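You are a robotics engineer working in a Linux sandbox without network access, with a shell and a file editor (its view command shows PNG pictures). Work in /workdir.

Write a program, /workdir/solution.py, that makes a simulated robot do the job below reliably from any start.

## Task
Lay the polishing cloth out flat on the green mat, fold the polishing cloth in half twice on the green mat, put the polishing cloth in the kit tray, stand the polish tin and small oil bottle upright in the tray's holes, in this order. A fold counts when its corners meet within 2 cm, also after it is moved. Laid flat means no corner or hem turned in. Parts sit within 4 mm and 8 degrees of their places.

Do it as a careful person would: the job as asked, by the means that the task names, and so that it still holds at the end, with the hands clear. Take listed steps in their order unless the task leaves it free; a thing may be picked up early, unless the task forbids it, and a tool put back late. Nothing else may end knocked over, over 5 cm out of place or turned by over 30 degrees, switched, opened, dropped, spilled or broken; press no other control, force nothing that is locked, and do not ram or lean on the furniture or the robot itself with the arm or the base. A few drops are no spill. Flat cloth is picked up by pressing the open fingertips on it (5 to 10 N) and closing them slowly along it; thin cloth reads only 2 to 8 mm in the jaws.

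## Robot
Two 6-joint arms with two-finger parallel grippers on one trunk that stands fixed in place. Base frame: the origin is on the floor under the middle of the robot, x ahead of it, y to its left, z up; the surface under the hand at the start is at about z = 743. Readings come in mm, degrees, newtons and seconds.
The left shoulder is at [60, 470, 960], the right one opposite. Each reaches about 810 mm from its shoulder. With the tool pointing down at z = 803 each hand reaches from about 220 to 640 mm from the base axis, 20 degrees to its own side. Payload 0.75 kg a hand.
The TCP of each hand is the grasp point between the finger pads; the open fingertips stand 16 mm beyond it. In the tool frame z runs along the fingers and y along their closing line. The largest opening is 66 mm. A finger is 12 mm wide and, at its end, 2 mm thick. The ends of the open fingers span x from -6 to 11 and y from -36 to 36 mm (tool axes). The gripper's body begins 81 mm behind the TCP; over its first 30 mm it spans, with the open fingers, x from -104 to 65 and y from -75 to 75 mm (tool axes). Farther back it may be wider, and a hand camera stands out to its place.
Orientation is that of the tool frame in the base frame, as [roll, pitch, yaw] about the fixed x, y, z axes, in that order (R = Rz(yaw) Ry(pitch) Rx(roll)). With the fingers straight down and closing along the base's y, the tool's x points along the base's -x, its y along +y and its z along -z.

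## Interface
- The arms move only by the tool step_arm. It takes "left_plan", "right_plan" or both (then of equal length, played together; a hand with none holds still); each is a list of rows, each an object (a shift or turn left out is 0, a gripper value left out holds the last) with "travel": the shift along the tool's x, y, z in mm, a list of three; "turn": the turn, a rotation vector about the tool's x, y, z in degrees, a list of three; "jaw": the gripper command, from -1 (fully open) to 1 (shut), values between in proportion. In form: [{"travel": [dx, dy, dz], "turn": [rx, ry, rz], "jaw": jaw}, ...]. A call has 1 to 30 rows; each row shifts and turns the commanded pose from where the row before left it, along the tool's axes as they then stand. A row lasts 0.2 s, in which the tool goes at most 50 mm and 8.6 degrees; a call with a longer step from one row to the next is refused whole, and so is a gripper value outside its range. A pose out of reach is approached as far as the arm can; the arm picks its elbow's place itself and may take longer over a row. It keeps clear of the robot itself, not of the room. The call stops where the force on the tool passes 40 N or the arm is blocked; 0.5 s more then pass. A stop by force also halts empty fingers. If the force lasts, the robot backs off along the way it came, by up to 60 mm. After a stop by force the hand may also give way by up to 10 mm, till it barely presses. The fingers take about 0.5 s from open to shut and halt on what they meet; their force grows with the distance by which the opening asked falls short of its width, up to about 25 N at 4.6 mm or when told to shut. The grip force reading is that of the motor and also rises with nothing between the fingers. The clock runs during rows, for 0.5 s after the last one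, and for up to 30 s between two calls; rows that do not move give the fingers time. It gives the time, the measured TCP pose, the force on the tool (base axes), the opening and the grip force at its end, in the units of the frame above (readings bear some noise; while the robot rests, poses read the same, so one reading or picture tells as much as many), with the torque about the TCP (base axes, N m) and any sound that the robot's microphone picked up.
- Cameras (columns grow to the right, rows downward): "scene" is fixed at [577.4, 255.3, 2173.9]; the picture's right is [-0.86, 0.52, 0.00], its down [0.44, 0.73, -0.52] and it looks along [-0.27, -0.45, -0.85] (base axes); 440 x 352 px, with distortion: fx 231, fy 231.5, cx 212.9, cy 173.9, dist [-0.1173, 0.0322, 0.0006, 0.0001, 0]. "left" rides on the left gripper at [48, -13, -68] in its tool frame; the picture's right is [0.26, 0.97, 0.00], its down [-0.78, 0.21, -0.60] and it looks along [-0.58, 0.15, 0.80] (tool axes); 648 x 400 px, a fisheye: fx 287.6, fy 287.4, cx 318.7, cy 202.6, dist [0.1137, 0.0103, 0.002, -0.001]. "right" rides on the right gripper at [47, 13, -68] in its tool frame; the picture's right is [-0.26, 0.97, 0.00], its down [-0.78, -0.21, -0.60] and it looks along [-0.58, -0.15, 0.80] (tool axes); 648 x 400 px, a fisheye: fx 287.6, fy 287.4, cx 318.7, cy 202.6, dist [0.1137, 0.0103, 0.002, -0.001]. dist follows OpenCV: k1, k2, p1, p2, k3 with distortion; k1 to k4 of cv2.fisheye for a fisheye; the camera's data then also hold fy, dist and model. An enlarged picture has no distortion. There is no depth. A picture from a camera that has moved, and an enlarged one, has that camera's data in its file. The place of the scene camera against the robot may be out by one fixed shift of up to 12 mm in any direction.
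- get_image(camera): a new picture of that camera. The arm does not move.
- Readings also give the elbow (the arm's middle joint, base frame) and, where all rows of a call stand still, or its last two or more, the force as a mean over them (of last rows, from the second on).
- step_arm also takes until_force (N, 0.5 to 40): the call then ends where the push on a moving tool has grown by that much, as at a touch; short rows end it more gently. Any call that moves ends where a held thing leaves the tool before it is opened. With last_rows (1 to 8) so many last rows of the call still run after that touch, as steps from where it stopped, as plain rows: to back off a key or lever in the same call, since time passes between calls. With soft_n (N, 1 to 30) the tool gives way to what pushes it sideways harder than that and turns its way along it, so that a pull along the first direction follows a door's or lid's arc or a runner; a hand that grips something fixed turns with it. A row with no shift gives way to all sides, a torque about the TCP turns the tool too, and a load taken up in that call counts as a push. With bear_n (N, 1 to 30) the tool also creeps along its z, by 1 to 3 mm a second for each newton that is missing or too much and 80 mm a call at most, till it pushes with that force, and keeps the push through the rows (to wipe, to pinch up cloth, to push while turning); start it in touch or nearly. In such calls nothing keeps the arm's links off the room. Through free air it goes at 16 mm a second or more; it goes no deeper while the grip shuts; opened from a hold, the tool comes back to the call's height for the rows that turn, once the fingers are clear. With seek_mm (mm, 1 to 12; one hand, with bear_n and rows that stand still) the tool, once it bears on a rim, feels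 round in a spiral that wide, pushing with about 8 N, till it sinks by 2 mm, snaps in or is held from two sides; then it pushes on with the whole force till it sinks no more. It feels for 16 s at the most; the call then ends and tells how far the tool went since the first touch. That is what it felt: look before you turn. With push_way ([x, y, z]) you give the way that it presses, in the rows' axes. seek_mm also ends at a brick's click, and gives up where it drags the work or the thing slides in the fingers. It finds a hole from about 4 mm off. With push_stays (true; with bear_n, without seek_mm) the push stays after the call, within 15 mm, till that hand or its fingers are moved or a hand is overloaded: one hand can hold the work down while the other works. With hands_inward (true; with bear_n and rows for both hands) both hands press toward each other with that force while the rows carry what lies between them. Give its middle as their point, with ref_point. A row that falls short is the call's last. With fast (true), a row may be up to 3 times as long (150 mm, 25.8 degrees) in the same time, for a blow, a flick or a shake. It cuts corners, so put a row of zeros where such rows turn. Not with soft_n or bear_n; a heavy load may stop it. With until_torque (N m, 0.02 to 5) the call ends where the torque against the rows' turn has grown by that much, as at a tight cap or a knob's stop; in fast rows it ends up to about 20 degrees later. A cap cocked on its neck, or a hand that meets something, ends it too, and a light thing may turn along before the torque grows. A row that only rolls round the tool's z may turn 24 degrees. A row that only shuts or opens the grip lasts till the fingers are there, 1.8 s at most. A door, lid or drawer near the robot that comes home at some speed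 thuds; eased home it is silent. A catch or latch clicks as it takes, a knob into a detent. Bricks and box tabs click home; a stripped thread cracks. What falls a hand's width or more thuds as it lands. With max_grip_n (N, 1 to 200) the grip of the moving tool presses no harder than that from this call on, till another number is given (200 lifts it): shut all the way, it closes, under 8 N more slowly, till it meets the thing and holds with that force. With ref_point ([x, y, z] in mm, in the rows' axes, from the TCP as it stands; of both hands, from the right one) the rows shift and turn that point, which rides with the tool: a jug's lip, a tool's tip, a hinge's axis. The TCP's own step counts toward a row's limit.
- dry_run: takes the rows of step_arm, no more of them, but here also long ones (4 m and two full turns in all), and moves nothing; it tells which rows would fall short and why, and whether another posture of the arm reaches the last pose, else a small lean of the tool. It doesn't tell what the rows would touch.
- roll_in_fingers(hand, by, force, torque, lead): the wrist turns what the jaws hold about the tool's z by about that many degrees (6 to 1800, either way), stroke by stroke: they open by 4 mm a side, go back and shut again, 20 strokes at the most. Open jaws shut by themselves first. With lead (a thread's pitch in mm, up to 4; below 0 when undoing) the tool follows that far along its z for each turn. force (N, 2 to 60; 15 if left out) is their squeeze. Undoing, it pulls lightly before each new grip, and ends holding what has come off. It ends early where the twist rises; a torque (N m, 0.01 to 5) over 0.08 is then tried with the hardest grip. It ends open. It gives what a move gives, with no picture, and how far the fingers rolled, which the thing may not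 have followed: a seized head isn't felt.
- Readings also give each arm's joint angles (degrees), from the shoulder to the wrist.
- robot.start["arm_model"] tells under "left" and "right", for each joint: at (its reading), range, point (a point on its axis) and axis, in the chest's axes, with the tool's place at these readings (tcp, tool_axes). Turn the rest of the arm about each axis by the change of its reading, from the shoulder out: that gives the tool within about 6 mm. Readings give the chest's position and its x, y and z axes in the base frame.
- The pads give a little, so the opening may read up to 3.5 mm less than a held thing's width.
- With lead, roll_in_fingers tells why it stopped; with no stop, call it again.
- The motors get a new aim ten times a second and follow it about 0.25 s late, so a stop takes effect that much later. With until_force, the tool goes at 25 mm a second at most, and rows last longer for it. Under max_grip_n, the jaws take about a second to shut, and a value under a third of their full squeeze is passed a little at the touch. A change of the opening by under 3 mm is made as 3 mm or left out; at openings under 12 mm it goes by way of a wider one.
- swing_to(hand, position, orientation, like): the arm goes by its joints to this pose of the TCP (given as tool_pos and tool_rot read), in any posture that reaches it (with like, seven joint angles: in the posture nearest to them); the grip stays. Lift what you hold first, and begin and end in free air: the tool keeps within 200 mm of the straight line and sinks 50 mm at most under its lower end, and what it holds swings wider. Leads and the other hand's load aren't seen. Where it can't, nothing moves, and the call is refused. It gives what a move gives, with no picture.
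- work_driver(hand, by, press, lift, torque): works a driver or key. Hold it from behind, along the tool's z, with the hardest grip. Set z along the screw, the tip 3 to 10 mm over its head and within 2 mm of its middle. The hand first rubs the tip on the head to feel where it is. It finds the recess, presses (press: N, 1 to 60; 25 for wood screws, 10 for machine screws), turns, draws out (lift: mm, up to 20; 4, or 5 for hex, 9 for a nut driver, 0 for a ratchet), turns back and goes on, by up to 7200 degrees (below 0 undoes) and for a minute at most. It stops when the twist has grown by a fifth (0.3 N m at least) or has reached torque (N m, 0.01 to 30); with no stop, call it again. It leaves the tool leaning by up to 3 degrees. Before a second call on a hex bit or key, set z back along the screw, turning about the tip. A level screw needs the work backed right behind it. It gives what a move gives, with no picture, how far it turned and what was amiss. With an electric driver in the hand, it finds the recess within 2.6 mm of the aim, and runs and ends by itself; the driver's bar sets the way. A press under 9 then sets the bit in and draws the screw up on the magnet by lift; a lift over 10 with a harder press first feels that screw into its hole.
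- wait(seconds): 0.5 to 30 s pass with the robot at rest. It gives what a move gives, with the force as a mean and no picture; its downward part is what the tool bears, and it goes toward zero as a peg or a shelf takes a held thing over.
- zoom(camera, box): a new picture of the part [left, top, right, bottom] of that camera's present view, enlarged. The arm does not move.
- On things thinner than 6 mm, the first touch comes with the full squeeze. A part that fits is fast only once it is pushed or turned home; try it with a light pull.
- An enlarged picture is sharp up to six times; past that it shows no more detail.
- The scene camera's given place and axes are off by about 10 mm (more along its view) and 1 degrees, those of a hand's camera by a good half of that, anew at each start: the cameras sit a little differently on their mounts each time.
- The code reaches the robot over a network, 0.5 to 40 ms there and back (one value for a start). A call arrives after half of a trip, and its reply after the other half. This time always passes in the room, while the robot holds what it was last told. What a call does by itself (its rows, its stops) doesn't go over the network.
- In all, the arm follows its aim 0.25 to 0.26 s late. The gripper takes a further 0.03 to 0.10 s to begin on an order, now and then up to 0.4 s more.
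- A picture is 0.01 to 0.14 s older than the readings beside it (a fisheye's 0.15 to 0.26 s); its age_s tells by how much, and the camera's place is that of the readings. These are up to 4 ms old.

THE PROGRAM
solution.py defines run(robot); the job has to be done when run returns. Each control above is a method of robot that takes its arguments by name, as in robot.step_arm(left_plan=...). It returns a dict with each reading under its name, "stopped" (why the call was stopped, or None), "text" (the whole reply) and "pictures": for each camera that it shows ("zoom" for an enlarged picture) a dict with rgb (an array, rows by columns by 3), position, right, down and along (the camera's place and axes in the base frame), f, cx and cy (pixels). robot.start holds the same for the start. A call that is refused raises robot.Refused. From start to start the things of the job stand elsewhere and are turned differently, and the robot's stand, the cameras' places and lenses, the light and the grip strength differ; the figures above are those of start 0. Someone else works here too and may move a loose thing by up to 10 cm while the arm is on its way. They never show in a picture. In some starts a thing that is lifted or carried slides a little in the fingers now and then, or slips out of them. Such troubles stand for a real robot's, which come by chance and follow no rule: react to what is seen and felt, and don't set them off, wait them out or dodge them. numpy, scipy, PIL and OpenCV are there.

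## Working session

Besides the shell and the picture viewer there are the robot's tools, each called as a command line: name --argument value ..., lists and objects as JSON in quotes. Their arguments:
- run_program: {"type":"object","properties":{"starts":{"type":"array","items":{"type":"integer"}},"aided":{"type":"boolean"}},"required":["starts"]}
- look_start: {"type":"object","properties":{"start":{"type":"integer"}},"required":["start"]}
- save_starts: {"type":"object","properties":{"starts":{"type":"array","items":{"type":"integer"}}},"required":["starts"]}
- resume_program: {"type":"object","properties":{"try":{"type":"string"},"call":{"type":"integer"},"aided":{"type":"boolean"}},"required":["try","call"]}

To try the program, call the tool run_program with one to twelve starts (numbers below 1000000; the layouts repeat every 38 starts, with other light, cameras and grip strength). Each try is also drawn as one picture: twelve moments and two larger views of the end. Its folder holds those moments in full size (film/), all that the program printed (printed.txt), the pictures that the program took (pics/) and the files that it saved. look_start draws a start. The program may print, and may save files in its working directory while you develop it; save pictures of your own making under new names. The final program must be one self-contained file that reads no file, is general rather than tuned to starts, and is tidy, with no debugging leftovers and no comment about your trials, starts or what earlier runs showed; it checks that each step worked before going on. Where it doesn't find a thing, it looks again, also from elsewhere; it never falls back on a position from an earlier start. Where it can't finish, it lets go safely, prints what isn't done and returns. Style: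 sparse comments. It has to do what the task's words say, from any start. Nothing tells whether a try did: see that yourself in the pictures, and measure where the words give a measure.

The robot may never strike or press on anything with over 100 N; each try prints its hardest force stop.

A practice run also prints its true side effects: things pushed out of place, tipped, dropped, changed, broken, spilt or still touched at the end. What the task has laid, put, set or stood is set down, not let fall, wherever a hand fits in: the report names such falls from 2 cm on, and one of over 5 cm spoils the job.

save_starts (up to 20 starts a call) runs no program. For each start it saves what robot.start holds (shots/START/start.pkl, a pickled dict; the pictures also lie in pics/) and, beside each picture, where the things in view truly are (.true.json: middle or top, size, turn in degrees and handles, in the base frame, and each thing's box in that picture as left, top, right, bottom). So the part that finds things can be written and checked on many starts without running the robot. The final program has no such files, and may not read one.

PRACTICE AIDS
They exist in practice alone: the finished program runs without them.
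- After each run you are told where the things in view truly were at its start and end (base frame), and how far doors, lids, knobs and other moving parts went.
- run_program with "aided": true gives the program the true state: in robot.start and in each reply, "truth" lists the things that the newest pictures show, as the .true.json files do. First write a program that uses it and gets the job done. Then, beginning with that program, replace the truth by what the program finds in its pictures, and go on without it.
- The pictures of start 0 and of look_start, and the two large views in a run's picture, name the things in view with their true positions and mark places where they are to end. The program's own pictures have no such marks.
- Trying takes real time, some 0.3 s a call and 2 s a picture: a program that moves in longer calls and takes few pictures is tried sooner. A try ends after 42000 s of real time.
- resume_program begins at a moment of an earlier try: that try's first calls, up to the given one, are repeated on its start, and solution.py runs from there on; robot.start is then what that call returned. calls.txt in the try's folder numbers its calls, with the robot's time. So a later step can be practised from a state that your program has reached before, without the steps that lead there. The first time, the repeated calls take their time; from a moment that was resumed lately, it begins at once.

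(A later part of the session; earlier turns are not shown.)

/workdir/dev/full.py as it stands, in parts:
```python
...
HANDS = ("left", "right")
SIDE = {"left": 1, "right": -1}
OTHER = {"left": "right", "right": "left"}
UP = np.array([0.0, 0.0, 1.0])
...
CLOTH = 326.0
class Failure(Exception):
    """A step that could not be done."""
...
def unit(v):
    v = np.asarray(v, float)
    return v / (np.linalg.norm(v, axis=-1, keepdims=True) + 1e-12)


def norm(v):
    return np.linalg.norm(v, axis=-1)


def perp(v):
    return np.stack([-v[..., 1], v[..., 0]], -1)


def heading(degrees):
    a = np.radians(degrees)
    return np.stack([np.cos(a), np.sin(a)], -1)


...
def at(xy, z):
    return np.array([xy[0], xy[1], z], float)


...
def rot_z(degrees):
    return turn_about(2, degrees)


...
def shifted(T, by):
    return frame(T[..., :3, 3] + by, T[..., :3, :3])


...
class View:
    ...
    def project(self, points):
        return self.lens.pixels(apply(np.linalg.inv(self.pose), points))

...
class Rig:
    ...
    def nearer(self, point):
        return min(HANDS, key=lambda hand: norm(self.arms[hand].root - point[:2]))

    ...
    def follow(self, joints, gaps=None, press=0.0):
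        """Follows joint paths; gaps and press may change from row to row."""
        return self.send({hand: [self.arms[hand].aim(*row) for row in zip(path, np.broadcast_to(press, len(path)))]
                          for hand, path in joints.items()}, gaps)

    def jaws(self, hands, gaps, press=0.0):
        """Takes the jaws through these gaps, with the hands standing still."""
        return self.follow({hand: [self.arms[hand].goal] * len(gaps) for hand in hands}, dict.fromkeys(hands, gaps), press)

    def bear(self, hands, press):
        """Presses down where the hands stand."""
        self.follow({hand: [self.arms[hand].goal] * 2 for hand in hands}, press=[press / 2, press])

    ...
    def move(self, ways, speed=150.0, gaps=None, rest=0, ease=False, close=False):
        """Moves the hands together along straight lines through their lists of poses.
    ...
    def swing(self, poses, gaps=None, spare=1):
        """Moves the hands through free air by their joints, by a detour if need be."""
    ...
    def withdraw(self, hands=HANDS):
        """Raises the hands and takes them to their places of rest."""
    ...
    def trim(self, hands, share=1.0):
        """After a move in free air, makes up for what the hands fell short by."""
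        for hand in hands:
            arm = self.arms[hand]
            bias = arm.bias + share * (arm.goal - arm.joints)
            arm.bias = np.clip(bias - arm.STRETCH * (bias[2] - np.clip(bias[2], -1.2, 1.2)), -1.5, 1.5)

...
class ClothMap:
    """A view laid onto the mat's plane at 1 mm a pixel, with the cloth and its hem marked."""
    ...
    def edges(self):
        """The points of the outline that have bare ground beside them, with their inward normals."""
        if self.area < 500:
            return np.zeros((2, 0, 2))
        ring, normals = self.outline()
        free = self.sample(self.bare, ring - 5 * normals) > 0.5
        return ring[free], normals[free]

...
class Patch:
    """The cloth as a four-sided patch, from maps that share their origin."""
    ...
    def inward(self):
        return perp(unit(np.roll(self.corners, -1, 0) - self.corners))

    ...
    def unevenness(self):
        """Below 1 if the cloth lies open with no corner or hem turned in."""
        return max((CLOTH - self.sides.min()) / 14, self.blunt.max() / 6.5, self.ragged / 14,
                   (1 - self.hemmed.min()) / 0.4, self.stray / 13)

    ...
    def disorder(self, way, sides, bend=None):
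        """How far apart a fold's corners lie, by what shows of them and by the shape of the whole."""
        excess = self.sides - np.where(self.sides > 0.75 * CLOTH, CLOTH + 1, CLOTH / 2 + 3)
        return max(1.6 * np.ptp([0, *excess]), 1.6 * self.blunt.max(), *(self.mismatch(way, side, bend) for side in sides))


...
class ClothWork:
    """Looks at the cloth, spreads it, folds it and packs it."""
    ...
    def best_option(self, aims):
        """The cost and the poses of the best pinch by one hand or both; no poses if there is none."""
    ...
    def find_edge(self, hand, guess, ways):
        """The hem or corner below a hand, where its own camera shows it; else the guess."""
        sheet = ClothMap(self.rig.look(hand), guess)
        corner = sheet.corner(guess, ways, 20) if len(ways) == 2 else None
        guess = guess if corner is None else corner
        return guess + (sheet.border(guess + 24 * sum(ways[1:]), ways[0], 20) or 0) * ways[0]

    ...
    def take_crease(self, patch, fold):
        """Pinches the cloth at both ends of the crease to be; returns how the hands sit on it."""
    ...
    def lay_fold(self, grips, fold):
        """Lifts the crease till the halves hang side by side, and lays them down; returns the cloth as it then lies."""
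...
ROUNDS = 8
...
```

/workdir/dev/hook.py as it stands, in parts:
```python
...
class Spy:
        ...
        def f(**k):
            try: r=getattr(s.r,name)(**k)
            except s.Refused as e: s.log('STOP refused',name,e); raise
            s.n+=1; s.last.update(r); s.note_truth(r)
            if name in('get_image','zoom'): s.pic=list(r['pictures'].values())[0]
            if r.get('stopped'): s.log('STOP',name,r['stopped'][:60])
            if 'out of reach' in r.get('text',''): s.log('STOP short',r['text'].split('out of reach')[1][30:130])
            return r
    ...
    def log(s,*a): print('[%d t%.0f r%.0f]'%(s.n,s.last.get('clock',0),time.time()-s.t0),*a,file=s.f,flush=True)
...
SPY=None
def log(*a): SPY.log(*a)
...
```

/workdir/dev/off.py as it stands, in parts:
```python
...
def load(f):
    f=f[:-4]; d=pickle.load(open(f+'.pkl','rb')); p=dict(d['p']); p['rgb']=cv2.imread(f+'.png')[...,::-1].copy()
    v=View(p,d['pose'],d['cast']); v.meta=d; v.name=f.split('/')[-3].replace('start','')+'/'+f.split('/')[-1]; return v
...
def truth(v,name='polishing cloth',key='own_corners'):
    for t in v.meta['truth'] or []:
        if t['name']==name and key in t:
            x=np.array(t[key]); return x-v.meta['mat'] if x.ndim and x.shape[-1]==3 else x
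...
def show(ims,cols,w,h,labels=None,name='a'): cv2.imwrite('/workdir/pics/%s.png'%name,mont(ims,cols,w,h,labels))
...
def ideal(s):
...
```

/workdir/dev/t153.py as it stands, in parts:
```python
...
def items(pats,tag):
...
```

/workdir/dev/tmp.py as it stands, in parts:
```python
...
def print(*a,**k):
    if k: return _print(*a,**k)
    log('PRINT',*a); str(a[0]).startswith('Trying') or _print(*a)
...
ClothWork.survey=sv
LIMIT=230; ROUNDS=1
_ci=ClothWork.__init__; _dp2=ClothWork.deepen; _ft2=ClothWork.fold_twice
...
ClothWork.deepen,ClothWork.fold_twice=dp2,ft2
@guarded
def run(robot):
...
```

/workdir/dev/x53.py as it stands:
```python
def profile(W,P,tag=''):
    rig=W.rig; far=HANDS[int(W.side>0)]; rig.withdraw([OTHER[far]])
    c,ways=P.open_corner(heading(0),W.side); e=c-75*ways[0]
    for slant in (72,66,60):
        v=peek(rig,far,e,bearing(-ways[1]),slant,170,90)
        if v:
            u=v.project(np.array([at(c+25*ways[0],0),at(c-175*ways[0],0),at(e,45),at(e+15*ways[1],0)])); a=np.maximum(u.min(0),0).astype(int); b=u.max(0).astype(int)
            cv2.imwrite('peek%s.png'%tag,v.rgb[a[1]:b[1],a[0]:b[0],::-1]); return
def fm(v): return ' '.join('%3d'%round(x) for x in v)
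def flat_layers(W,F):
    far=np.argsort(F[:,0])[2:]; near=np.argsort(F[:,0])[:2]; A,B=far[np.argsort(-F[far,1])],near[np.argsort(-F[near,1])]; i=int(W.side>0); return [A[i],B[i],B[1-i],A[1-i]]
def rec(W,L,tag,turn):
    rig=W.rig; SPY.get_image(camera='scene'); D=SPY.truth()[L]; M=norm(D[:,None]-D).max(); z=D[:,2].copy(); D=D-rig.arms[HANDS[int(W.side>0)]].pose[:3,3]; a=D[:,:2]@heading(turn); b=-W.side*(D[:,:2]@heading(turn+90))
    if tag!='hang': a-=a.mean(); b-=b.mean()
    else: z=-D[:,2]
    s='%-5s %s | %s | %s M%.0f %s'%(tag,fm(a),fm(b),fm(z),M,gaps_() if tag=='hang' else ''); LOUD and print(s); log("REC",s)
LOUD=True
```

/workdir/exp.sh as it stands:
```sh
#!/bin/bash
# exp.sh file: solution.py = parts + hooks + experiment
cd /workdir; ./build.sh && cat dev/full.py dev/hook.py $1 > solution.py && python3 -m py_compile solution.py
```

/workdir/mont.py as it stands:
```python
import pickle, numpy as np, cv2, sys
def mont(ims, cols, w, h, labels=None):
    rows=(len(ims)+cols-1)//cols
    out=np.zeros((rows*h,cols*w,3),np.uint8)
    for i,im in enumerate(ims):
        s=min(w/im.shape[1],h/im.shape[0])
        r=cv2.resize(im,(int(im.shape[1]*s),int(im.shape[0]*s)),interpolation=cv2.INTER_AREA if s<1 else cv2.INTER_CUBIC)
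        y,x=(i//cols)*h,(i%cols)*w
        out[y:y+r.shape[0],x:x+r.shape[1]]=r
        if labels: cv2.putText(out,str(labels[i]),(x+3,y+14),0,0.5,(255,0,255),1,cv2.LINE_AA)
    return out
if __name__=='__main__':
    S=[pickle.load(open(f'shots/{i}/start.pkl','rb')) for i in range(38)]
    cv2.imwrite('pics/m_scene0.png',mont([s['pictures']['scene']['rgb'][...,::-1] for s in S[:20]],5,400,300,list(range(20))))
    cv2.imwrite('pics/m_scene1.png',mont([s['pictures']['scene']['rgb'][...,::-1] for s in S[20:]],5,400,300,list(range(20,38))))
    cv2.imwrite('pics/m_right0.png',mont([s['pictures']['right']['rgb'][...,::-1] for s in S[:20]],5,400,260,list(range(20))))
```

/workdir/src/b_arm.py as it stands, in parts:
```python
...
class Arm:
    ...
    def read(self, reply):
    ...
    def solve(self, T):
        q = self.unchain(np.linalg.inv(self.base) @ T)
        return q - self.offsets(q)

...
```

```bash
cd /workdir; cat src/e_clothsight.py; cat dev/t162.py
```

```text
# ---------------------------------------------------------------- seeing the cloth

def hem_share(over_red, over_blue, cloth):
    """From 0 to 1, how far colours lie toward the hem's from any blend of the cloth's and the mat's."""
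    if not cloth.any():
        return np.zeros_like(over_red)
    colours = unit(np.exp(-np.stack([over_red, np.zeros_like(over_red), over_blue], -1)))
    normal = unit(np.cross(np.median(colours[cloth], 0), np.exp(-np.insert(MAT_CHROMA, 1, 0))))
    return np.clip((colours @ normal.astype(np.float32) - 0.035) / 0.06, 0, 1)


class ClothMap:
    """A view laid onto the mat's plane at 1 mm a pixel, with the cloth and its hem marked."""

    HALF = 360
    LEVEL = 2.0

    def __init__(self, view, centre=(0, 0)):
        self.view = view
        self.origin = np.round(centre[:2]) - self.HALF
        places = np.moveaxis(np.mgrid[:2 * self.HALF, :2 * self.HALF], 0, -1) + self.origin
        pixels = view.project(np.dstack([places, np.full(places.shape[:2], self.LEVEL)])).astype(np.float32)
        layers = np.dstack([view.over_red, view.over_blue, view.light]).astype(np.float32)
        over_red, over_blue, self.light = cv2.split(cv2.remap(layers, pixels, None, cv2.INTER_LINEAR))
        warm = (over_blue - over_red > 0.72) & (over_red < 0.1) & (self.light > 2.9)
        yellow = warm & (over_blue > 0.85) & (over_red > -0.35)
        wood = grow(shrink((over_blue + 0.8 * over_red < 0.43) & (over_red < -0.05), 3), 3)
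        labels, count = ndimage.label(warm & ~wood & grow(yellow, 9))
        votes = np.bincount(labels[yellow], minlength=count + 1)
        self.cloth = (votes > max(150, 0.02 * votes.max()))[labels]
        self.bare = ~self.cloth & (self.light > 2.9) & ((over_red > 0.3) | (self.light > 4.3))
        self.area = self.cloth.sum()
        self.hem = hem_share(over_red, over_blue, self.cloth) * grow(self.cloth, 1)

    def sample(self, layer, points):
        index = np.moveaxis(np.asarray(points) - self.origin, -1, 0)
        return ndimage.map_coordinates(np.asarray(layer, np.float32), index, order=1)

    def points(self):
        return np.argwhere(self.cloth) + self.origin

    def outline(self):
        """The outline at 1 mm steps, anticlockwise, with its inward normals."""
        contours, _ = cv2.findContours(self.cloth.astype(np.uint8), cv2.RETR_EXTERNAL, cv2.CHAIN_APPROX_NONE)
        ring = max(contours, key=cv2.contourArea)[:, 0, ::-1].astype(np.float32)
        ring = ring if cv2.contourArea(ring, True) > 0 else ring[::-1]
        ring = ndimage.gaussian_filter1d(ring, 1.2, axis=0, mode="wrap")
        run = np.r_[0, np.cumsum(norm(np.diff(ring, axis=0)))]
        ring = np.stack([np.interp(np.arange(run[-1]), run, c) for c in ring.T], 1) + self.origin
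        return ring, perp(unit(np.roll(ring, -4, 0) - np.roll(ring, 4, 0)))

    def edges(self):
        """The points of the outline that have bare ground beside them, with their inward normals."""
        if self.area < 500:
            return np.zeros((2, 0, 2))
        ring, normals = self.outline()
        free = self.sample(self.bare, ring - 5 * normals) > 0.5
        return ring[free], normals[free]

    def border(self, point, inward, reach):
        """How far inward of a point the edge runs that faces this way near it; or None."""
        ring, normals = self.edges()
        depths = (ring - point) @ inward
        near = (np.abs((ring - point) @ perp(inward)) < 14) & (np.abs(depths) < reach) & (normals @ inward > 0.75)
        return np.median(depths[near]) if near.sum() > 8 else None

    def corner(self, guess, ways, reach):
        """The corner near a guess whose hems run along these two ways; or None."""
        for span in (reach + 20, 24):
            offsets = [self.border(guess + span * other, way, reach) for way, other in (ways, ways[::-1])]
            if None in offsets:
                return None
            guess = guess + np.dot(offsets, ways)
        return guess

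    def tips(self, guess, ways):
        """Where layers end near a guess, in a corner that points out along two ways.

        Gives the top layer's corner, then the outermost points of all layers along either way."""
        labels, _ = ndimage.label(shrink(self.cloth & (self.hem < 0.5), 1))
        top = grow(labels == 1 + np.argmax(np.bincount(labels.ravel(), minlength=2)[1:]), 1)
        tips = []
        for mask, mix, hem in ((top, (1, 1), 5.5), (self.cloth, (3, 1), -1.5), (self.cloth, (1, 3), -1.5)):
            points, way = np.argwhere(mask) + self.origin, unit(mix @ ways)
            points = points[norm(points - guess) < 55]
            if not len(points):
                raise Failure("the cloth's corners were not seen")
            tips.append(points[points @ way > (points @ way).max() - 1.2].mean(0) + hem * way)
        return np.array(tips)


class Spots:
    """Places along a map's outline, graded by how likely a pinch there takes one hem alone."""

    PITCH = 4

    def __init__(self, sheet, other):
        self.sheet = sheet
        self.openness = min(sheet.area, other.area) / CLOTH ** 2
        ring, inward = sheet.outline()
        depths = np.arange(1, 5)[:, None, None]

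        def nearby(values, size=13):
            return ndimage.uniform_filter1d(values.astype(float), size, mode="wrap")

        def angle(near, far):
            ahead, behind = (np.roll(ring, far * s, 0) - np.roll(ring, near * s, 0) for s in (-1, 1))
            return (bearing(behind) - bearing(ahead)) % 360

        hem = sheet.sample(sheet.hem, ring + depths * inward).max(0)
        bare = sheet.sample(sheet.bare, ring - (2 * depths + 4) * inward).mean(0)
        creases = np.clip(np.hypot(*np.gradient(blur(sheet.light, 1.0))) / 0.06 - 0.5, 0, 1)
        flaws = sheet.sample(np.where(sheet.cloth, np.maximum(sheet.hem, creases), 1),
                             ring + np.arange(8, 24, 2)[:, None, None] * inward).mean(0)
        raised = cKDTree(other.outline()[0]).query(ring)[0]
        grade = nearby(hem) * nearby(bare) * np.exp(-3 * nearby(flaws) - ((angle(0, 12) - 178) / 50) ** 2)
        grade *= (0.25 + 0.75 * np.exp(-(nearby(raised) / 5) ** 2)) * (1 - nearby(other.sample(other.bare, ring + 5 * inward)))
        corner = nearby(hem, 41) * np.exp(-((angle(4, 18) - 88) / 30) ** 2)
        notch = np.clip((angle(2, 14) - 200) / 70, 0, 0.85)
        self.points, self.inward, self.hem, self.grade, self.corner, self.notch = (
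            a[::self.PITCH] for a in (ring, inward, nearby(hem, 5), grade, corner, notch))

    def fresh(self, shunned):
        """Weights that are low near these points."""
        return np.prod([1 - 0.6 * (norm(self.points - point) < 15) for point in shunned], 0)

    def hold(self, index, sense):
        """A spot and the way inward; or the corner just behind it, and also the way along the hem."""
        point, inward = self.points[index], self.inward[index]
        ways = np.array([inward, -sense * perp(inward)])
        behind = self.corner.take(index - sense * np.arange(13), mode="wrap")
        beside = self.grade.take(index - sense * (np.argmax(behind) - 7), mode="wrap")
        cornered = behind.max() > 0.4 and beside > 0.5 * self.grade[index]
        corner = self.sheet.corner(point - np.argmax(behind) * self.PITCH * ways[1], ways, 10) if cornered else None
        return (point, ways[:1]) if corner is None else (corner, ways)

    def runs(self):
        """Pairs of spots that may share a hem: their indices, their distance along it, and their worth."""
        count = len(self.points)
        first = np.arange(count)[:, None]
        steps = np.arange(min(count // 2, 380 // self.PITCH))
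        last = (first + steps) % count
        hem = np.cumsum(self.hem[last], 1) / (steps + 1)
        breaks = np.roll(np.maximum.accumulate(np.maximum(self.corner, self.notch)[last] * (steps > 2), 1), 2, 1)
        length = np.broadcast_to(steps * self.PITCH, last.shape)
        worth = np.interp(length, [90, 200, 245, 270, 310, 380], [0, 0.6, 0.8, 1, 1, 0.6])
        worth *= np.abs(hem) ** 1.5 * (1 - breaks) * np.sqrt(np.abs(self.grade[first] * self.grade[last]))
        worth *= np.minimum(norm(self.points[last] - self.points[first]) / (length + 1), 1) ** (14 * max(self.openness - 0.27, 0))
        return np.broadcast_to(first, last.shape).ravel(), last.ravel(), length.ravel(), worth.ravel()


class Patch:
    """The cloth as a four-sided patch, from maps that share their origin."""

    def __init__(self, sheets):
        whole = copy.copy(sheets[0])
        whole.cloth = np.any([sheet.cloth for sheet in sheets], 0)
        whole.cloth &= ~np.any([shrink(sheet.bare, 1) for sheet in sheets], 0)
        whole.hem = np.max([sheet.hem for sheet in sheets], 0)
        ring, inward = whole.outline()
        box = cv2.boxPoints(cv2.minAreaRect(ring.astype(np.float32)))
        self.corners = box[np.argsort(bearing(box - box.mean(0)))].astype(float)
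        for _ in range(2):
            nearest = np.argmin(self.depths(ring), 1)
            if np.bincount(nearest, minlength=4).min() > 20:
                lines = np.array([cv2.fitLine(ring[nearest == side].astype(np.float32), cv2.DIST_L1, 0, 0.01, 0.01)[:, 0]
                                  for side in range(4)], float)
                lines = np.c_[perp(lines[:, :2]), -(perp(lines[:, :2]) * lines[:, 2:]).sum(1)]
                meets = np.cross(np.roll(lines, 1, 0), lines)
                if np.abs(meets[:, 2]).min() > 0.7:
                    self.corners = meets[:, :2] / meets[:, 2:]
        self.sheets = sheets
        self.ring = ring
        self.centre = self.corners.mean(0)
        self.middles = (np.roll(self.corners, -1, 0) + self.corners) / 2
        self.middles += np.diag(self.depths(ring[cKDTree(ring).query(self.middles)[1]]))[:, None] * self.inward
        self.sides = norm(np.roll(self.corners, -1, 0) - self.corners)
        self.skew = np.subtract(*norm(self.corners[:2] - self.corners[2:]))
        self.area = whole.cloth.sum()
        tips = np.array([self.depths(ring[near])[:, [k, k - 1]] for k, near in enumerate(cKDTree(ring).query(self.corners, 56)[1])])
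        self.blunt = (tips.sum(2).min(1) - tips.min(1).sum(1)) / np.sqrt(2)
        self.ragged = np.abs(self.depths(ring).min(1)).max()
        hem = whole.sample(whole.hem, ring + np.arange(0, 6)[:, None, None] * inward).max(0) > 0.4
        self.hemmed = np.bincount(nearest, hem, 4) / (np.bincount(nearest, minlength=4) + 1e-9)
        marks = np.any([shrink(sheet.cloth, 4) & (sheet.hem > 0.7) for sheet in sheets], 0)
        strays = np.sort(self.depths(np.argwhere(whole.cloth & marks) + whole.origin).min(1))
        self.stray = strays[-15] if len(strays) > 15 else 0.0

    @property
    def inward(self):
        return perp(unit(np.roll(self.corners, -1, 0) - self.corners))

    def hem_ends(self, way):
        """For each hand, its corner of the side that faces this way, and the ways inward and along the side."""
        side = np.argmin(self.inward @ way)
        corners = dict(zip(HANDS, sorted(self.corners[[side, side - 3]], key=lambda corner: -corner[1])))
        return corners, {hand: np.array([self.inward[side], unit(corners[OTHER[hand]] - corners[hand])]) for hand in HANDS}

    def depths(self, points):
        """How far inside each of the sides the points lie."""
        return ((points[:, None] - self.corners) * self.inward).sum(-1)

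    @property
    def unevenness(self):
        """Below 1 if the cloth lies open with no corner or hem turned in."""
        return max((CLOTH - self.sides.min()) / 14, self.blunt.max() / 6.5, self.ragged / 14,
                   (1 - self.hemmed.min()) / 0.4, self.stray / 13)

    @property
    def turned_under(self):
        """Whether the cloth lies open but for a hem that has gone under it from end to end."""
        return self.area > 0.8 * CLOTH ** 2 and self.hemmed.min() < 0.3 and max(self.ragged, self.stray) < 20

    def open_corner(self, way, side):
        """The corner on one side of a fold that opens this way, and the ways out: from the crease, and aside."""
        onward = self.inward[np.argmax(self.inward @ way)]
        ways = np.array([onward, -side * perp(onward)])
        return self.corners[np.argmax(self.corners @ ways.sum(0))], ways

    def mismatch(self, way, side, bend):
        """How far apart the layers' corners lie at an open corner, as the last two maps show it.

        Where the length in the crease's bend is known, that and the top layer give the hidden bottom layer's."""
        corner, ways = self.open_corner(way, side)
        tips = np.array([sheet.tips(corner, ways) for sheet in self.sheets[-2:]])
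        eyes = np.array([sheet.view.pose[:3, 3] for sheet in self.sheets[-2:]])[:, None]
        slopes = (eyes[..., :2] - tips) / eyes[..., 2:]
        heights = np.clip(((tips[0] - tips[1]) * (slopes[1] - slopes[0])).sum(1) / norm(slopes[1] - slopes[0]) ** 2, 0, 40)[:, None]
        tips = np.c_[(tips + heights * slopes).mean(0), heights + ClothMap.LEVEL]
        if bend:
            lengths = self.depths(np.array([corner, tips[0, :2]]))[:, np.argmax(self.inward @ way)]
            tips = np.vstack([tips, at(corner + [CLOTH - bend - lengths.sum(), -3] @ ways, ClothMap.LEVEL)])
        return norm(tips[:, None] - tips).max()

    def disorder(self, way, sides, bend=None):
        """How far apart a fold's corners lie, by what shows of them and by the shape of the whole."""
        excess = self.sides - np.where(self.sides > 0.75 * CLOTH, CLOTH + 1, CLOTH / 2 + 3)
        return max(1.6 * np.ptp([0, *excess]), 1.6 * self.blunt.max(), *(self.mismatch(way, side, bend) for side in sides))
from off import *
import re
def top(v,h=290):
    g=np.mgrid[h:-h:-1.25,h:-h:-1.25]; P=np.c_[g[0].ravel(),g[1].ravel(),np.full(g[0].size,2.)]
    u=v.project(P).reshape(*g[0].shape,2).astype(np.float32); return cv2.remap(v.rgb[...,::-1],u[...,0],u[...,1],cv2.INTER_LINEAR)
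def px(p,h=290): return int((h-p[1])/1.25),int((h-p[0])/1.25)
if __name__=='__main__':
  ims=[];lab=[]
  for a in sys.argv[1:]:
    run,lo,hi=a.split(':'); run=run.replace('_','_start')
    for l in open('../runs/%s/log.txt'%run):
        m=re.match(r'\[(\d+) t\d+ r\d+\] (\w+) ?(.*)',l)
        if not m or not int(lo)<=int(m[1])<=int(hi): continue
        if m[2]=='patch':
            f=glob.glob('../runs/%s/v/%04d_*.pkl'%(run,int(m[1])))
            if f: ims.append(top(load(f[0]))); lab.append(run[-3:]+' '+m[1]+' '+m[3].split()[0])
        if m[2]=='pinch' and ims:
            for h,x,y in re.findall(r"\('(\w)', \[(-?\d+), (-?\d+)",m[3]): cv2.circle(ims[-1],px((int(x),int(y))),7,(255,0,0) if h=='l' else (0,0,255),2)
        if m[2]=='PRINT' and ims: lab[-1]+=' FAIL'
  show(ims,6,300,300,lab)
```

```bash
cd /workdir/dev; cat off.py | head -40; grep -E "\] (patch)" ../runs/177_start149/log.txt ../runs/177_start141/log.txt | sed 's/.*log.txt://' | awk '{print $1,$5}' | tr '\n' ' '; grep -E "\] (patch)" ../runs/177_start149/log.txt ../runs/177_start141/log.txt | sed 's/.*\] \[\[/[[/' ; ls ../runs/177_start149/v | tr '\n' ' '
```

```text
import sys,glob,pickle,os,time
sys.path.insert(0,'/workdir'); sys.path.insert(0,'/workdir/dev')
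from full import *
from mont import mont
np.set_printoptions(precision=2,suppress=True,linewidth=190)
def load(f):
    f=f[:-4]; d=pickle.load(open(f+'.pkl','rb')); p=dict(d['p']); p['rgb']=cv2.imread(f+'.png')[...,::-1].copy()
    v=View(p,d['pose'],d['cast']); v.meta=d; v.name=f.split('/')[-3].replace('start','')+'/'+f.split('/')[-1]; return v
def meta(f): return pickle.load(open(f[:-4]+'.pkl','rb'))
def files(pat,kind=None,fn=None):
    return [f for f in sorted(glob.glob('/workdir/runs/'+pat+'/v/*.pkl')) if (kind is None or meta(f)['kind']==kind) and (fn is None or fn in meta(f)['stack'])]
def truth(v,name='polishing cloth',key='own_corners'):
    for t in v.meta['truth'] or []:
        if t['name']==name and key in t:
            x=np.array(t[key]); return x-v.meta['mat'] if x.ndim and x.shape[-1]==3 else x
def line(im,v,a,b,col,n=60):
    for u in v.project(np.linspace(a,b,n)): cv2.circle(im,(int(u[0]),int(u[1])),1,col,-1)
def show(ims,cols,w,h,labels=None,name='a'): cv2.imwrite('/workdir/pics/%s.png'%name,mont(ims,cols,w,h,labels))
def sends(run):
    f=open('/workdir/runs/%s/send.pkl'%run,'rb'); o=[]
    while 1:
        try: o.append(pickle.load(f))
        except EOFError: return o
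import types,full
_m=types.ModuleType('devmod'); sys.modules['devmod']=_m; _m.__dict__.update(full.__dict__)
def rig_of(run,k=-1):
    f=sorted(glob.glob('/workdir/runs/%s/ck_*.pkl'%run),key=lambda f:int(f.split('_')[-1][:-4]))[k]
    r=Rig.__new__(Rig); r.__dict__.update(pickle.load(open(f,'rb'))[0])
    for a in r.arms.values():
        if not hasattr(a,'low'): a.low=np.maximum(a.limits[:,0]+4,[-120,-30,32,-100,14,-168]); a.high=np.minimum(a.limits[:,1]-2,[120,70,165,100,124,168])
    return r
def yt(T): return int(bearing(-T[:2,0])),int(np.degrees(np.arccos(-T[2,2])))
import json
def ideal(s):
    st=pickle.load(open('/workdir/shots/%d/start.pkl'%s,'rb')); rig=Rig(types.SimpleNamespace(start=st)); T={}
    for f in glob.glob('/workdir/shots/%d/pics/*.true.json'%s):
        for t in json.load(open(f))['things']: T.setdefault(t['name'],{}).update(t)
    if 'green mat' not in T: return None
    mat=np.array(T['green mat']['top']); rig.mat=mat
    for a in rig.arms.values(): a.base=frame(-mat); a.goal=a.solve(a.home)
[48 u12.58 [83 u0.82 [119 u1.58 [161 u7.49 [195 u1.31 [225 u1.52 [48 u11.05 [79 u1.91 [115 u2.21 [157 u3.40 [204 u1.42 [216 u1.72 [[-79, 76, 1], [19, 13, 1], [133, -68, 1], [-78, 0, 6]] 0.27
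[[132, 202, 3], [127, -114, 2], [-196, -122, 1], [-171, 182, 1]] 0.97
[[135, 206, 3], [139, -116, 2], [-188, -122, 1], [-183, 196, 1]] 0.99
[[56, 176, 1], [-17, -135, 3], [-145, -146, 1], [-117, 171, 1]] 0.72
[[146, 203, 5], [142, -122, 1], [-181, -120, 3], [-174, 194, 2]] 1.0
[[145, 207, 4], [144, -120, 1], [-178, -121, 1], [-173, 198, 1]] 1.0
[[-60, 74, 1], [26, 26, 1], [144, -31, 1], [-77, -38, 1]] 0.29
[[137, 157, 3], [75, -121, 1], [-181, -180, 1], [-189, 142, 2]] 0.96
[[132, 170, 3], [89, -120, 2], [-173, -177, 1], [-194, 148, 2]] 0.98
[[-183, 137, 1], [-164, -150, 4], [98, -231, 1], [140, 92, 2]] 0.98
[[-195, 137, 1], [-194, -171, 20], [120, -200, 1], [130, 127, 3]] 0.99
[[-198, 153, 1], [-185, -161, 21], [131, -172, 1], [129, 155, 2]] 1.0
0003_left.pkl 0003_left.png 0004_right.pkl 0004_right.png 0007_left.pkl 0007_left.png 0008_right.pkl 0008_right.png 0011_left.pkl 0011_left.png 0012_right.pkl 0012_right.png 0015_left.pkl 0015_left.png 0016_right.pkl 0016_right.png 0019_left.pkl 0019_left.png 0020_right.pkl 0020_right.png 0023_left.pkl 0023_left.png 0024_right.pkl 0024_right.png 0027_left.pkl 0027_left.png 0028_right.pkl 0028_right.png 0032_left.pkl 0032_left.png 0033_left.pkl 0033_left.png 0037_right.pkl 0037_right.png 0038_right.pkl 0038_right.png 0041_right.pkl 0041_right.png 0042_right.pkl 0042_right.png 0045_left.pkl 0045_left.png 0046_right.pkl 0046_right.png 0047_left.pkl 0047_left.png 0048_right.pkl 0048_right.png 0051_left.pkl 0051_left.png 0052_right.pkl 0052_right.png 0063_left.pkl 0063_left.png 0080_left.pkl 0080_left.png 0081_right.pkl 0081_right.png 0082_left.pkl 0082_left.png 0083_right.pkl 0083_right.png 0116_left.pkl 0116_left.png 0117_right.pkl 0117_right.png 0118_left.pkl 0118_left.png 0119_right.pkl 0119_right.png 0122_left.pkl 0122_left.png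 0123_right.pkl 0123_right.png 0136_left.pkl 0136_left.png 0154_left.pkl 0154_left.png 0155_right.pkl 0155_right.png 0158_left.pkl 0158_left.png 0159_right.pkl 0159_right.png 0160_left.pkl 0160_left.png 0161_right.pkl 0161_right.png 0164_left.pkl 0164_left.png 0165_right.pkl 0165_right.png 0176_right.pkl 0176_right.png 0192_left.pkl 0192_left.png 0193_right.pkl 0193_right.png 0194_left.pkl 0194_left.png 0195_right.pkl 0195_right.png 0222_left.pkl 0222_left.png 0223_right.pkl 0223_right.png 0224_left.pkl 0224_left.png 0225_right.pkl 0225_right.png 0228_left.pkl 0228_left.png 0229_right.pkl 0229_right.png 
```

```bash
cd /workdir/dev; cat > t180.py <<'E'
from off import *
ims=[];lab=[]
for a in sys.argv[1:]:
    run,n=a.split(':'); run=run.replace('_','_start'); n=int(n)
    vs=[load(glob.glob('../runs/%s/v/%04d_*.pkl'%(run,k))[0]) for k in (n-1,n)]
    P=Patch([ClothMap(v,(0,0)) for v in vs]); c=P.corners[np.argmax(P.blunt)]
    for v in vs:
        g=np.mgrid[50:-50:-.4,50:-50:-.4]; Q=np.c_[g[0].ravel()+c[0],g[1].ravel()+c[1],np.full(g[0].size,2.)]
        u=v.project(Q).reshape(*g[0].shape,2).astype(np.float32); im=cv2.remap(v.rgb[...,::-1],u[...,0],u[...,1],cv2.INTER_CUBIC)
        T=truth(v)
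        if T is not None:
            t=T[np.argmin(norm(T[:,:2]-c))]; cv2.circle(im,(int((50-t[1]+c[1])/.4),int((50-t[0]+c[0])/.4)),3,(0,0,255),1)
        ims.append(im); lab.append('%s:%d b%.0f s%.0f z%.0f'%(run[-3:],n,P.blunt.max(),P.stray,t[2] if T is not None else 0))
show(ims,6,250,250,lab)
E
python3 t180.py 177_149:83 177_149:119 177_149:195 177_149:225 177_141:79 177_141:115 177_141:157 177_141:204 177_141:216
```

```text
(no output)
```

View /workdir/pics/a.png

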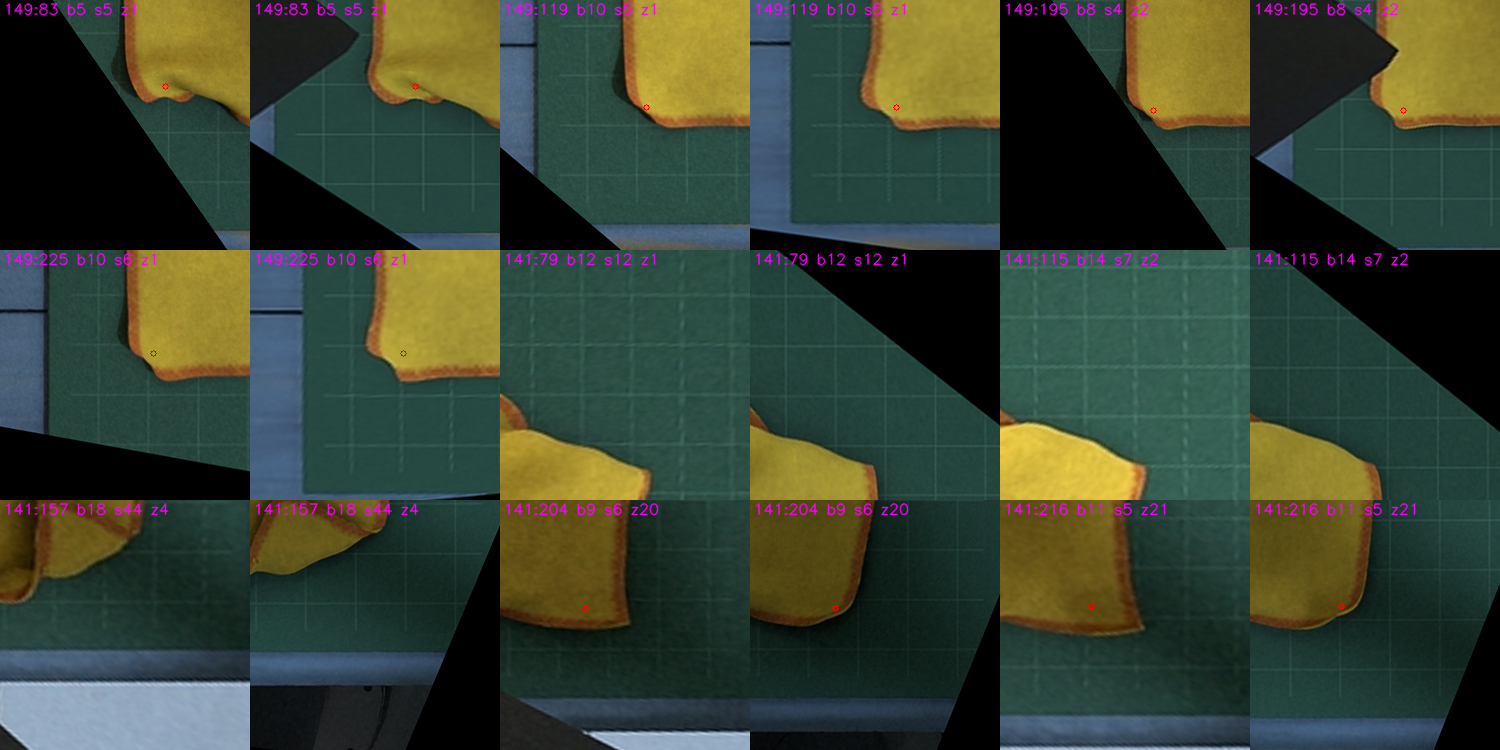

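```bash
cd /workdir; python3 - <<'E'
s=open('dev/e65.py').read()
a=s.index('LIMIT=230'); b=s.index('@guarded')
s=s[:a]+'''LIMIT=200; ROUNDS=1
# depth gap press tilt(outward) yaw mode
VAR={'a':(16,30,14,-6,0,'fast'),'b':(16,30,14,30,0,'fast'),'c':(16,30,6,0,0,'fast'),'d':(16,30,12,0,0,'side'),'e':(4,36,8,0,35,'side')}
_un=Patch.unevenness.fget
Patch.unevenness=property(lambda s:_un(s)*(.55 if s.area>.97*CLOTH**2 and _un(s)<1.8 else 1))
def close_(W,poses,far,V,ways):
    rig=W.rig; gap,press,mode=V[1],V[2],V[5]; share=np.arange(1,13)/12
    rig.move(poses,30,close=True); rig.bear(poses,press); f=W.arms[far].force[2]
    st={h:np.zeros(3) for h in poses}
    if mode=='side':
        T=poses[far]; sg=np.sign(T[:2,1]@ways[far][0]) if V[4] else np.sign(T[0,1]); st[far]=gap*T[:3,1]*.45*sg
        for h in st: st[h]=st[far] if h==far else st[far]*[1,0,0]
    if mode in('side','ramp'):
        rig.follow({h:W.arms[h].solve(np.array([shifted(T,k*st[h]) for k in share])) for h,T in poses.items()},dict.fromkeys(poses,gap*(1-share[1::2].repeat(2))),press)
    rig.jaws(poses,[0]*4,[press,press,press,0])
    rig.move({h:shifted(T,st[h]+12*UP) for h,T in poses.items()},60,close=True); return f
def ft2(W,P,limit):
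    rig=W.rig; f=W.folds[0]; P=W.lay_fold(W.take_crease(P,f),f)
    if P.disorder(heading(0),f.sides,f.bend)>30: raise Failure('strip')
    near,far=HANDS[::W.side]; inw=P.inward[np.argmax(P.inward@heading(90*W.side)*1)]
    D=SPY.truth()[W.L]; inw=P.inward[np.argmax(P.inward@(P.centre-D[:,:2].mean(0)))]
    d=perp(inw); d=d*np.sign(d[0]); keys=sorted(VAR); n0=int(abs(SPY.start['left_tool_pos'][0])*10)
    for i,k in enumerate((19,15,11,7,3)):
        key=keys[(i+n0)%len(keys)]; V=VAR[key]; D=SPY.truth()[W.L]; ref=D[np.argsort(D[:,0])[2:],:2].mean(0)
        ways={far:inw[None],near:-inw[None]}; edges={far:ref-k*14.8*d}; edges[near]=edges[far]+162*inw
        aims={far:(edges[far]+V[0]*inw,rot_z(V[4])[:2,:2]@d,0,V[3]*SIDE[far],0),near:(edges[near]-16*inw,d,0,36*SIDE[near],0)}
        _,poses=W.best_option({h:aims[h] for h in HANDS})
        if not poses: log('GATH',key,k,'unreachable'); continue
        up=lambda z:{h:shifted(T,z*UP) for h,T in poses.items()}
        rig.swing(up(65),dict.fromkeys(HANDS,V[1]))
        for h in HANDS: poses[h]=shifted(poses[h],at(W.find_edge(h,edges[h],ways[h])-edges[h],0))
        rig.move(up(16),70,rest=1,close=True); rig.trim(poses)
        F=close_(W,poses,far,V,ways); SPY.get_image(camera='scene'); E=SPY.truth()[W.L]; x=(D-E)[:,:2]@d
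        T=poses[far]
        log('GATH',key,k,'top %2.0f bot %2.0f gap %.1f/%.1f F%.0f t%.0f off %.0f %.0f'%(abs(x[0]-x[3]),abs(x[1]-x[2]),W.arms[far].gap,W.arms[near].gap,F,np.degrees(np.arcsin(T[:2,2]@inw)),(D[[1,2]]-D[[0,3]])[:,:2].mean(0)@inw,(D[[1,2]]-D[[0,3]])[:,:2].mean(0)@d))
        rig.jaws(HANDS,[14,24]); rig.move(up(65),80,close=True)
    raise Failure('fine')
ClothWork.fold_twice=ft2
'''+s[b:]
open('dev/e66.py','w').write(s)
E
cat dev/x53.py dev/e66.py > dev/tmp.py; ./exp.sh dev/tmp.py; grep -n "force" src/b_arm.py dev/hook.py | cut -c1-160; grep -n "def truth" -A6 dev/hook.py | cut -c1-200
```

```text
src/b_arm.py:50:        self.force = np.array(reply.get(key + "mean force", reply[key + "wrist_force"]))
dev/hook.py:98:traced(Rig,'jaws',lambda s,r,H,*a:[(h[0],(s.arms[h].pose-s.arms[h].target)[:3,3],s.arms[h].force.round(),s.arms[h].gap,SPY.last[h+'_grip_force'])
dev/hook.py:105:            m=self.arms[h]; pickle.dump(dict(n=SPY.n,h=h,cmd=m.command,q=m.joints,goal=m.goal,lead=m.lead,F=m.force,gap=m.gap,T=m.target,P=m.pos
dev/hook.py:134:for _n in('grasp','carry','set_down','insert'): traced(KitWork,_n,lambda s,r,h,*a:(h,r,s.arms[h].gap,s.arms[h].pose[:3,3],s.arms[h].force))
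24:    def truth(s,name='polishing cloth',key='own_corners'):
25-        for t in s.last.get('truth',[]):
26-            if t['name']==name and key in t:
27-                v=np.array(t[key]); return v-s.mat if v.ndim and v.shape[-1]==3 and key!='size' else v
28-SPY=None
29-def log(*a): SPY.log(*a)
30-def _dump(kind,hand,view):
```

```bash
cd /workdir/dev; sed -n 40,50p off.py; cat > t181.py <<'E'
from off import *
for s in (0,3,7):
    rig=ideal(s); W=ClothWork(rig); near,far=HANDS[::W.side]; c=W.folds[0].centre; d=heading(90*W.side)
    for tn,tf in ((42,6),(42,24),(42,36),(24,-18),(24,-30)):
      o=[]
      for y in (-120,-60,0,60,120):
        aims={far:(c+[65,y],d,0,tf*W.side,0),near:(c+[-65,y],d,0,tn*W.side,0)}
        _,p=W.best_option({h:aims[h] for h in HANDS})
        o.append(p and [int(np.degrees(np.arcsin(p[h][0,2]))) for h in (near,far)])
      print(s,W.side,tn,tf,o)
E
python3 t181.py
```

```text
    for a in rig.arms.values(): a.base=frame(-mat); a.goal=a.solve(a.home)
    for n in('polish tin','small oil bottle'):
        if n in T: t=T[n]; rig.things[n]=((np.array(t['centre'])-mat)[:2],np.array(t['size'][:2])/2,t['foot_top_z'][1]-743)
    rig.things['tray']=(np.array([-40,-385.]),np.array([155,116.]),27); return rig
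0 1 42 6 [None, None, [42, 12], None, None]
0 1 42 24 [None, None, [42, 12], None, None]
0 1 42 36 [None, None, [30, 24], None, None]
0 1 24 -18 [None, None, [24, 12], None, None]
0 1 24 -30 [None, None, [24, 12], None, None]
3 -1 42 6 [None, None, [42, 6], None, None]
3 -1 42 24 [None, None, [42, 12], None, None]
3 -1 42 36 [None, None, [30, 24], None, None]
3 -1 24 -18 [None, None, [29, 0], None, None]
3 -1 24 -30 [None, None, [29, 0], None, None]
7 1 42 6 [None, None, [42, 12], None, None]
7 1 42 24 [None, None, [42, 12], None, None]
7 1 42 36 [None, None, [30, 24], None, None]
7 1 24 -18 [None, None, [24, 12], None, None]
7 1 24 -30 [None, None, [24, 12], None, None]
```

```bash
cd /workdir; python3 - <<'E'
s=open('dev/e66.py').read()
a=s.index('    near,far=HANDS[::W.side]; inw'); b=s.index("    raise Failure('fine')\nClothWork.fold_twice")
s=s[:a]+'''    keys=sorted(VAR); n0=int(abs(SPY.start['left_tool_pos'][0])*10)
    for i,k in enumerate((19,15,11,7,3)):
        SPY.get_image(camera='scene'); key=keys[(i+n0)%len(keys)]; V=VAR[key]; D=SPY.truth()[W.L]; o=np.argsort(D[:,1])
        ref=D[o[:2],:2].mean(0); d=unit(D[o[2:],:2].mean(0)-ref); inw=perp(d); e=ref+k*14.8*d; far=rig.nearer(e); ways={far:inw[None]}
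        _,poses=W.best_option({far:(e+V[0]*inw,rot_z(V[4])[:2,:2]@d,0,V[3],0)})
        if not poses: log('GATH',key,k,'unreachable'); continue
        up=lambda z:{h:shifted(T,z*UP) for h,T in poses.items()}
        rig.withdraw([OTHER[far]]); rig.swing(up(65),{far:V[1]})
        poses[far]=shifted(poses[far],at(W.find_edge(far,e,ways[far])-e,0))
        rig.move(up(16),70,rest=1,close=True); rig.trim(poses)
        F=close_(W,poses,far,V,ways); SPY.get_image(camera='scene'); E=SPY.truth()[W.L]; x=(D-E)[:,:2]@d
        T=poses[far]
        log('GATH',key,k,'top %2.0f bot %2.0f gap %.1f F%.0f t%.0f off %.0f %.0f'%(abs(x[0]-x[3]),abs(x[1]-x[2]),W.arms[far].gap,F,-np.degrees(np.arcsin(T[:2,2]@inw)),(D[[1,2]]-D[[0,3]])[:,:2].mean(0)@inw,(D[[1,2]]-D[[0,3]])[:,:2].mean(0)@d))
        rig.jaws([far],[14,24]); rig.move(up(65),80,close=True)
'''+s[b:]
s=s.replace("'a':(16,30,14,-6,0,'fast'),'b':(16,30,14,30,0,'fast'),'c':(16,30,6,0,0,'fast'),'d':(16,30,12,0,0,'side'),'e':(4,36,8,0,35,'side')","'a':(16,30,14,6,0,'fast'),'b':(16,30,14,36,0,'fast'),'c':(16,30,6,6,0,'fast'),'d':(16,30,12,6,0,'side'),'e':(4,36,8,6,35,'side')")
s=s.replace("np.sign(T[0,1])","np.sign(T[1,1])")
open('dev/e66.py','w').write(s)
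E
cat dev/x53.py dev/e66.py > dev/tmp.py; ./exp.sh dev/tmp.py
```

```text
(no output)
```

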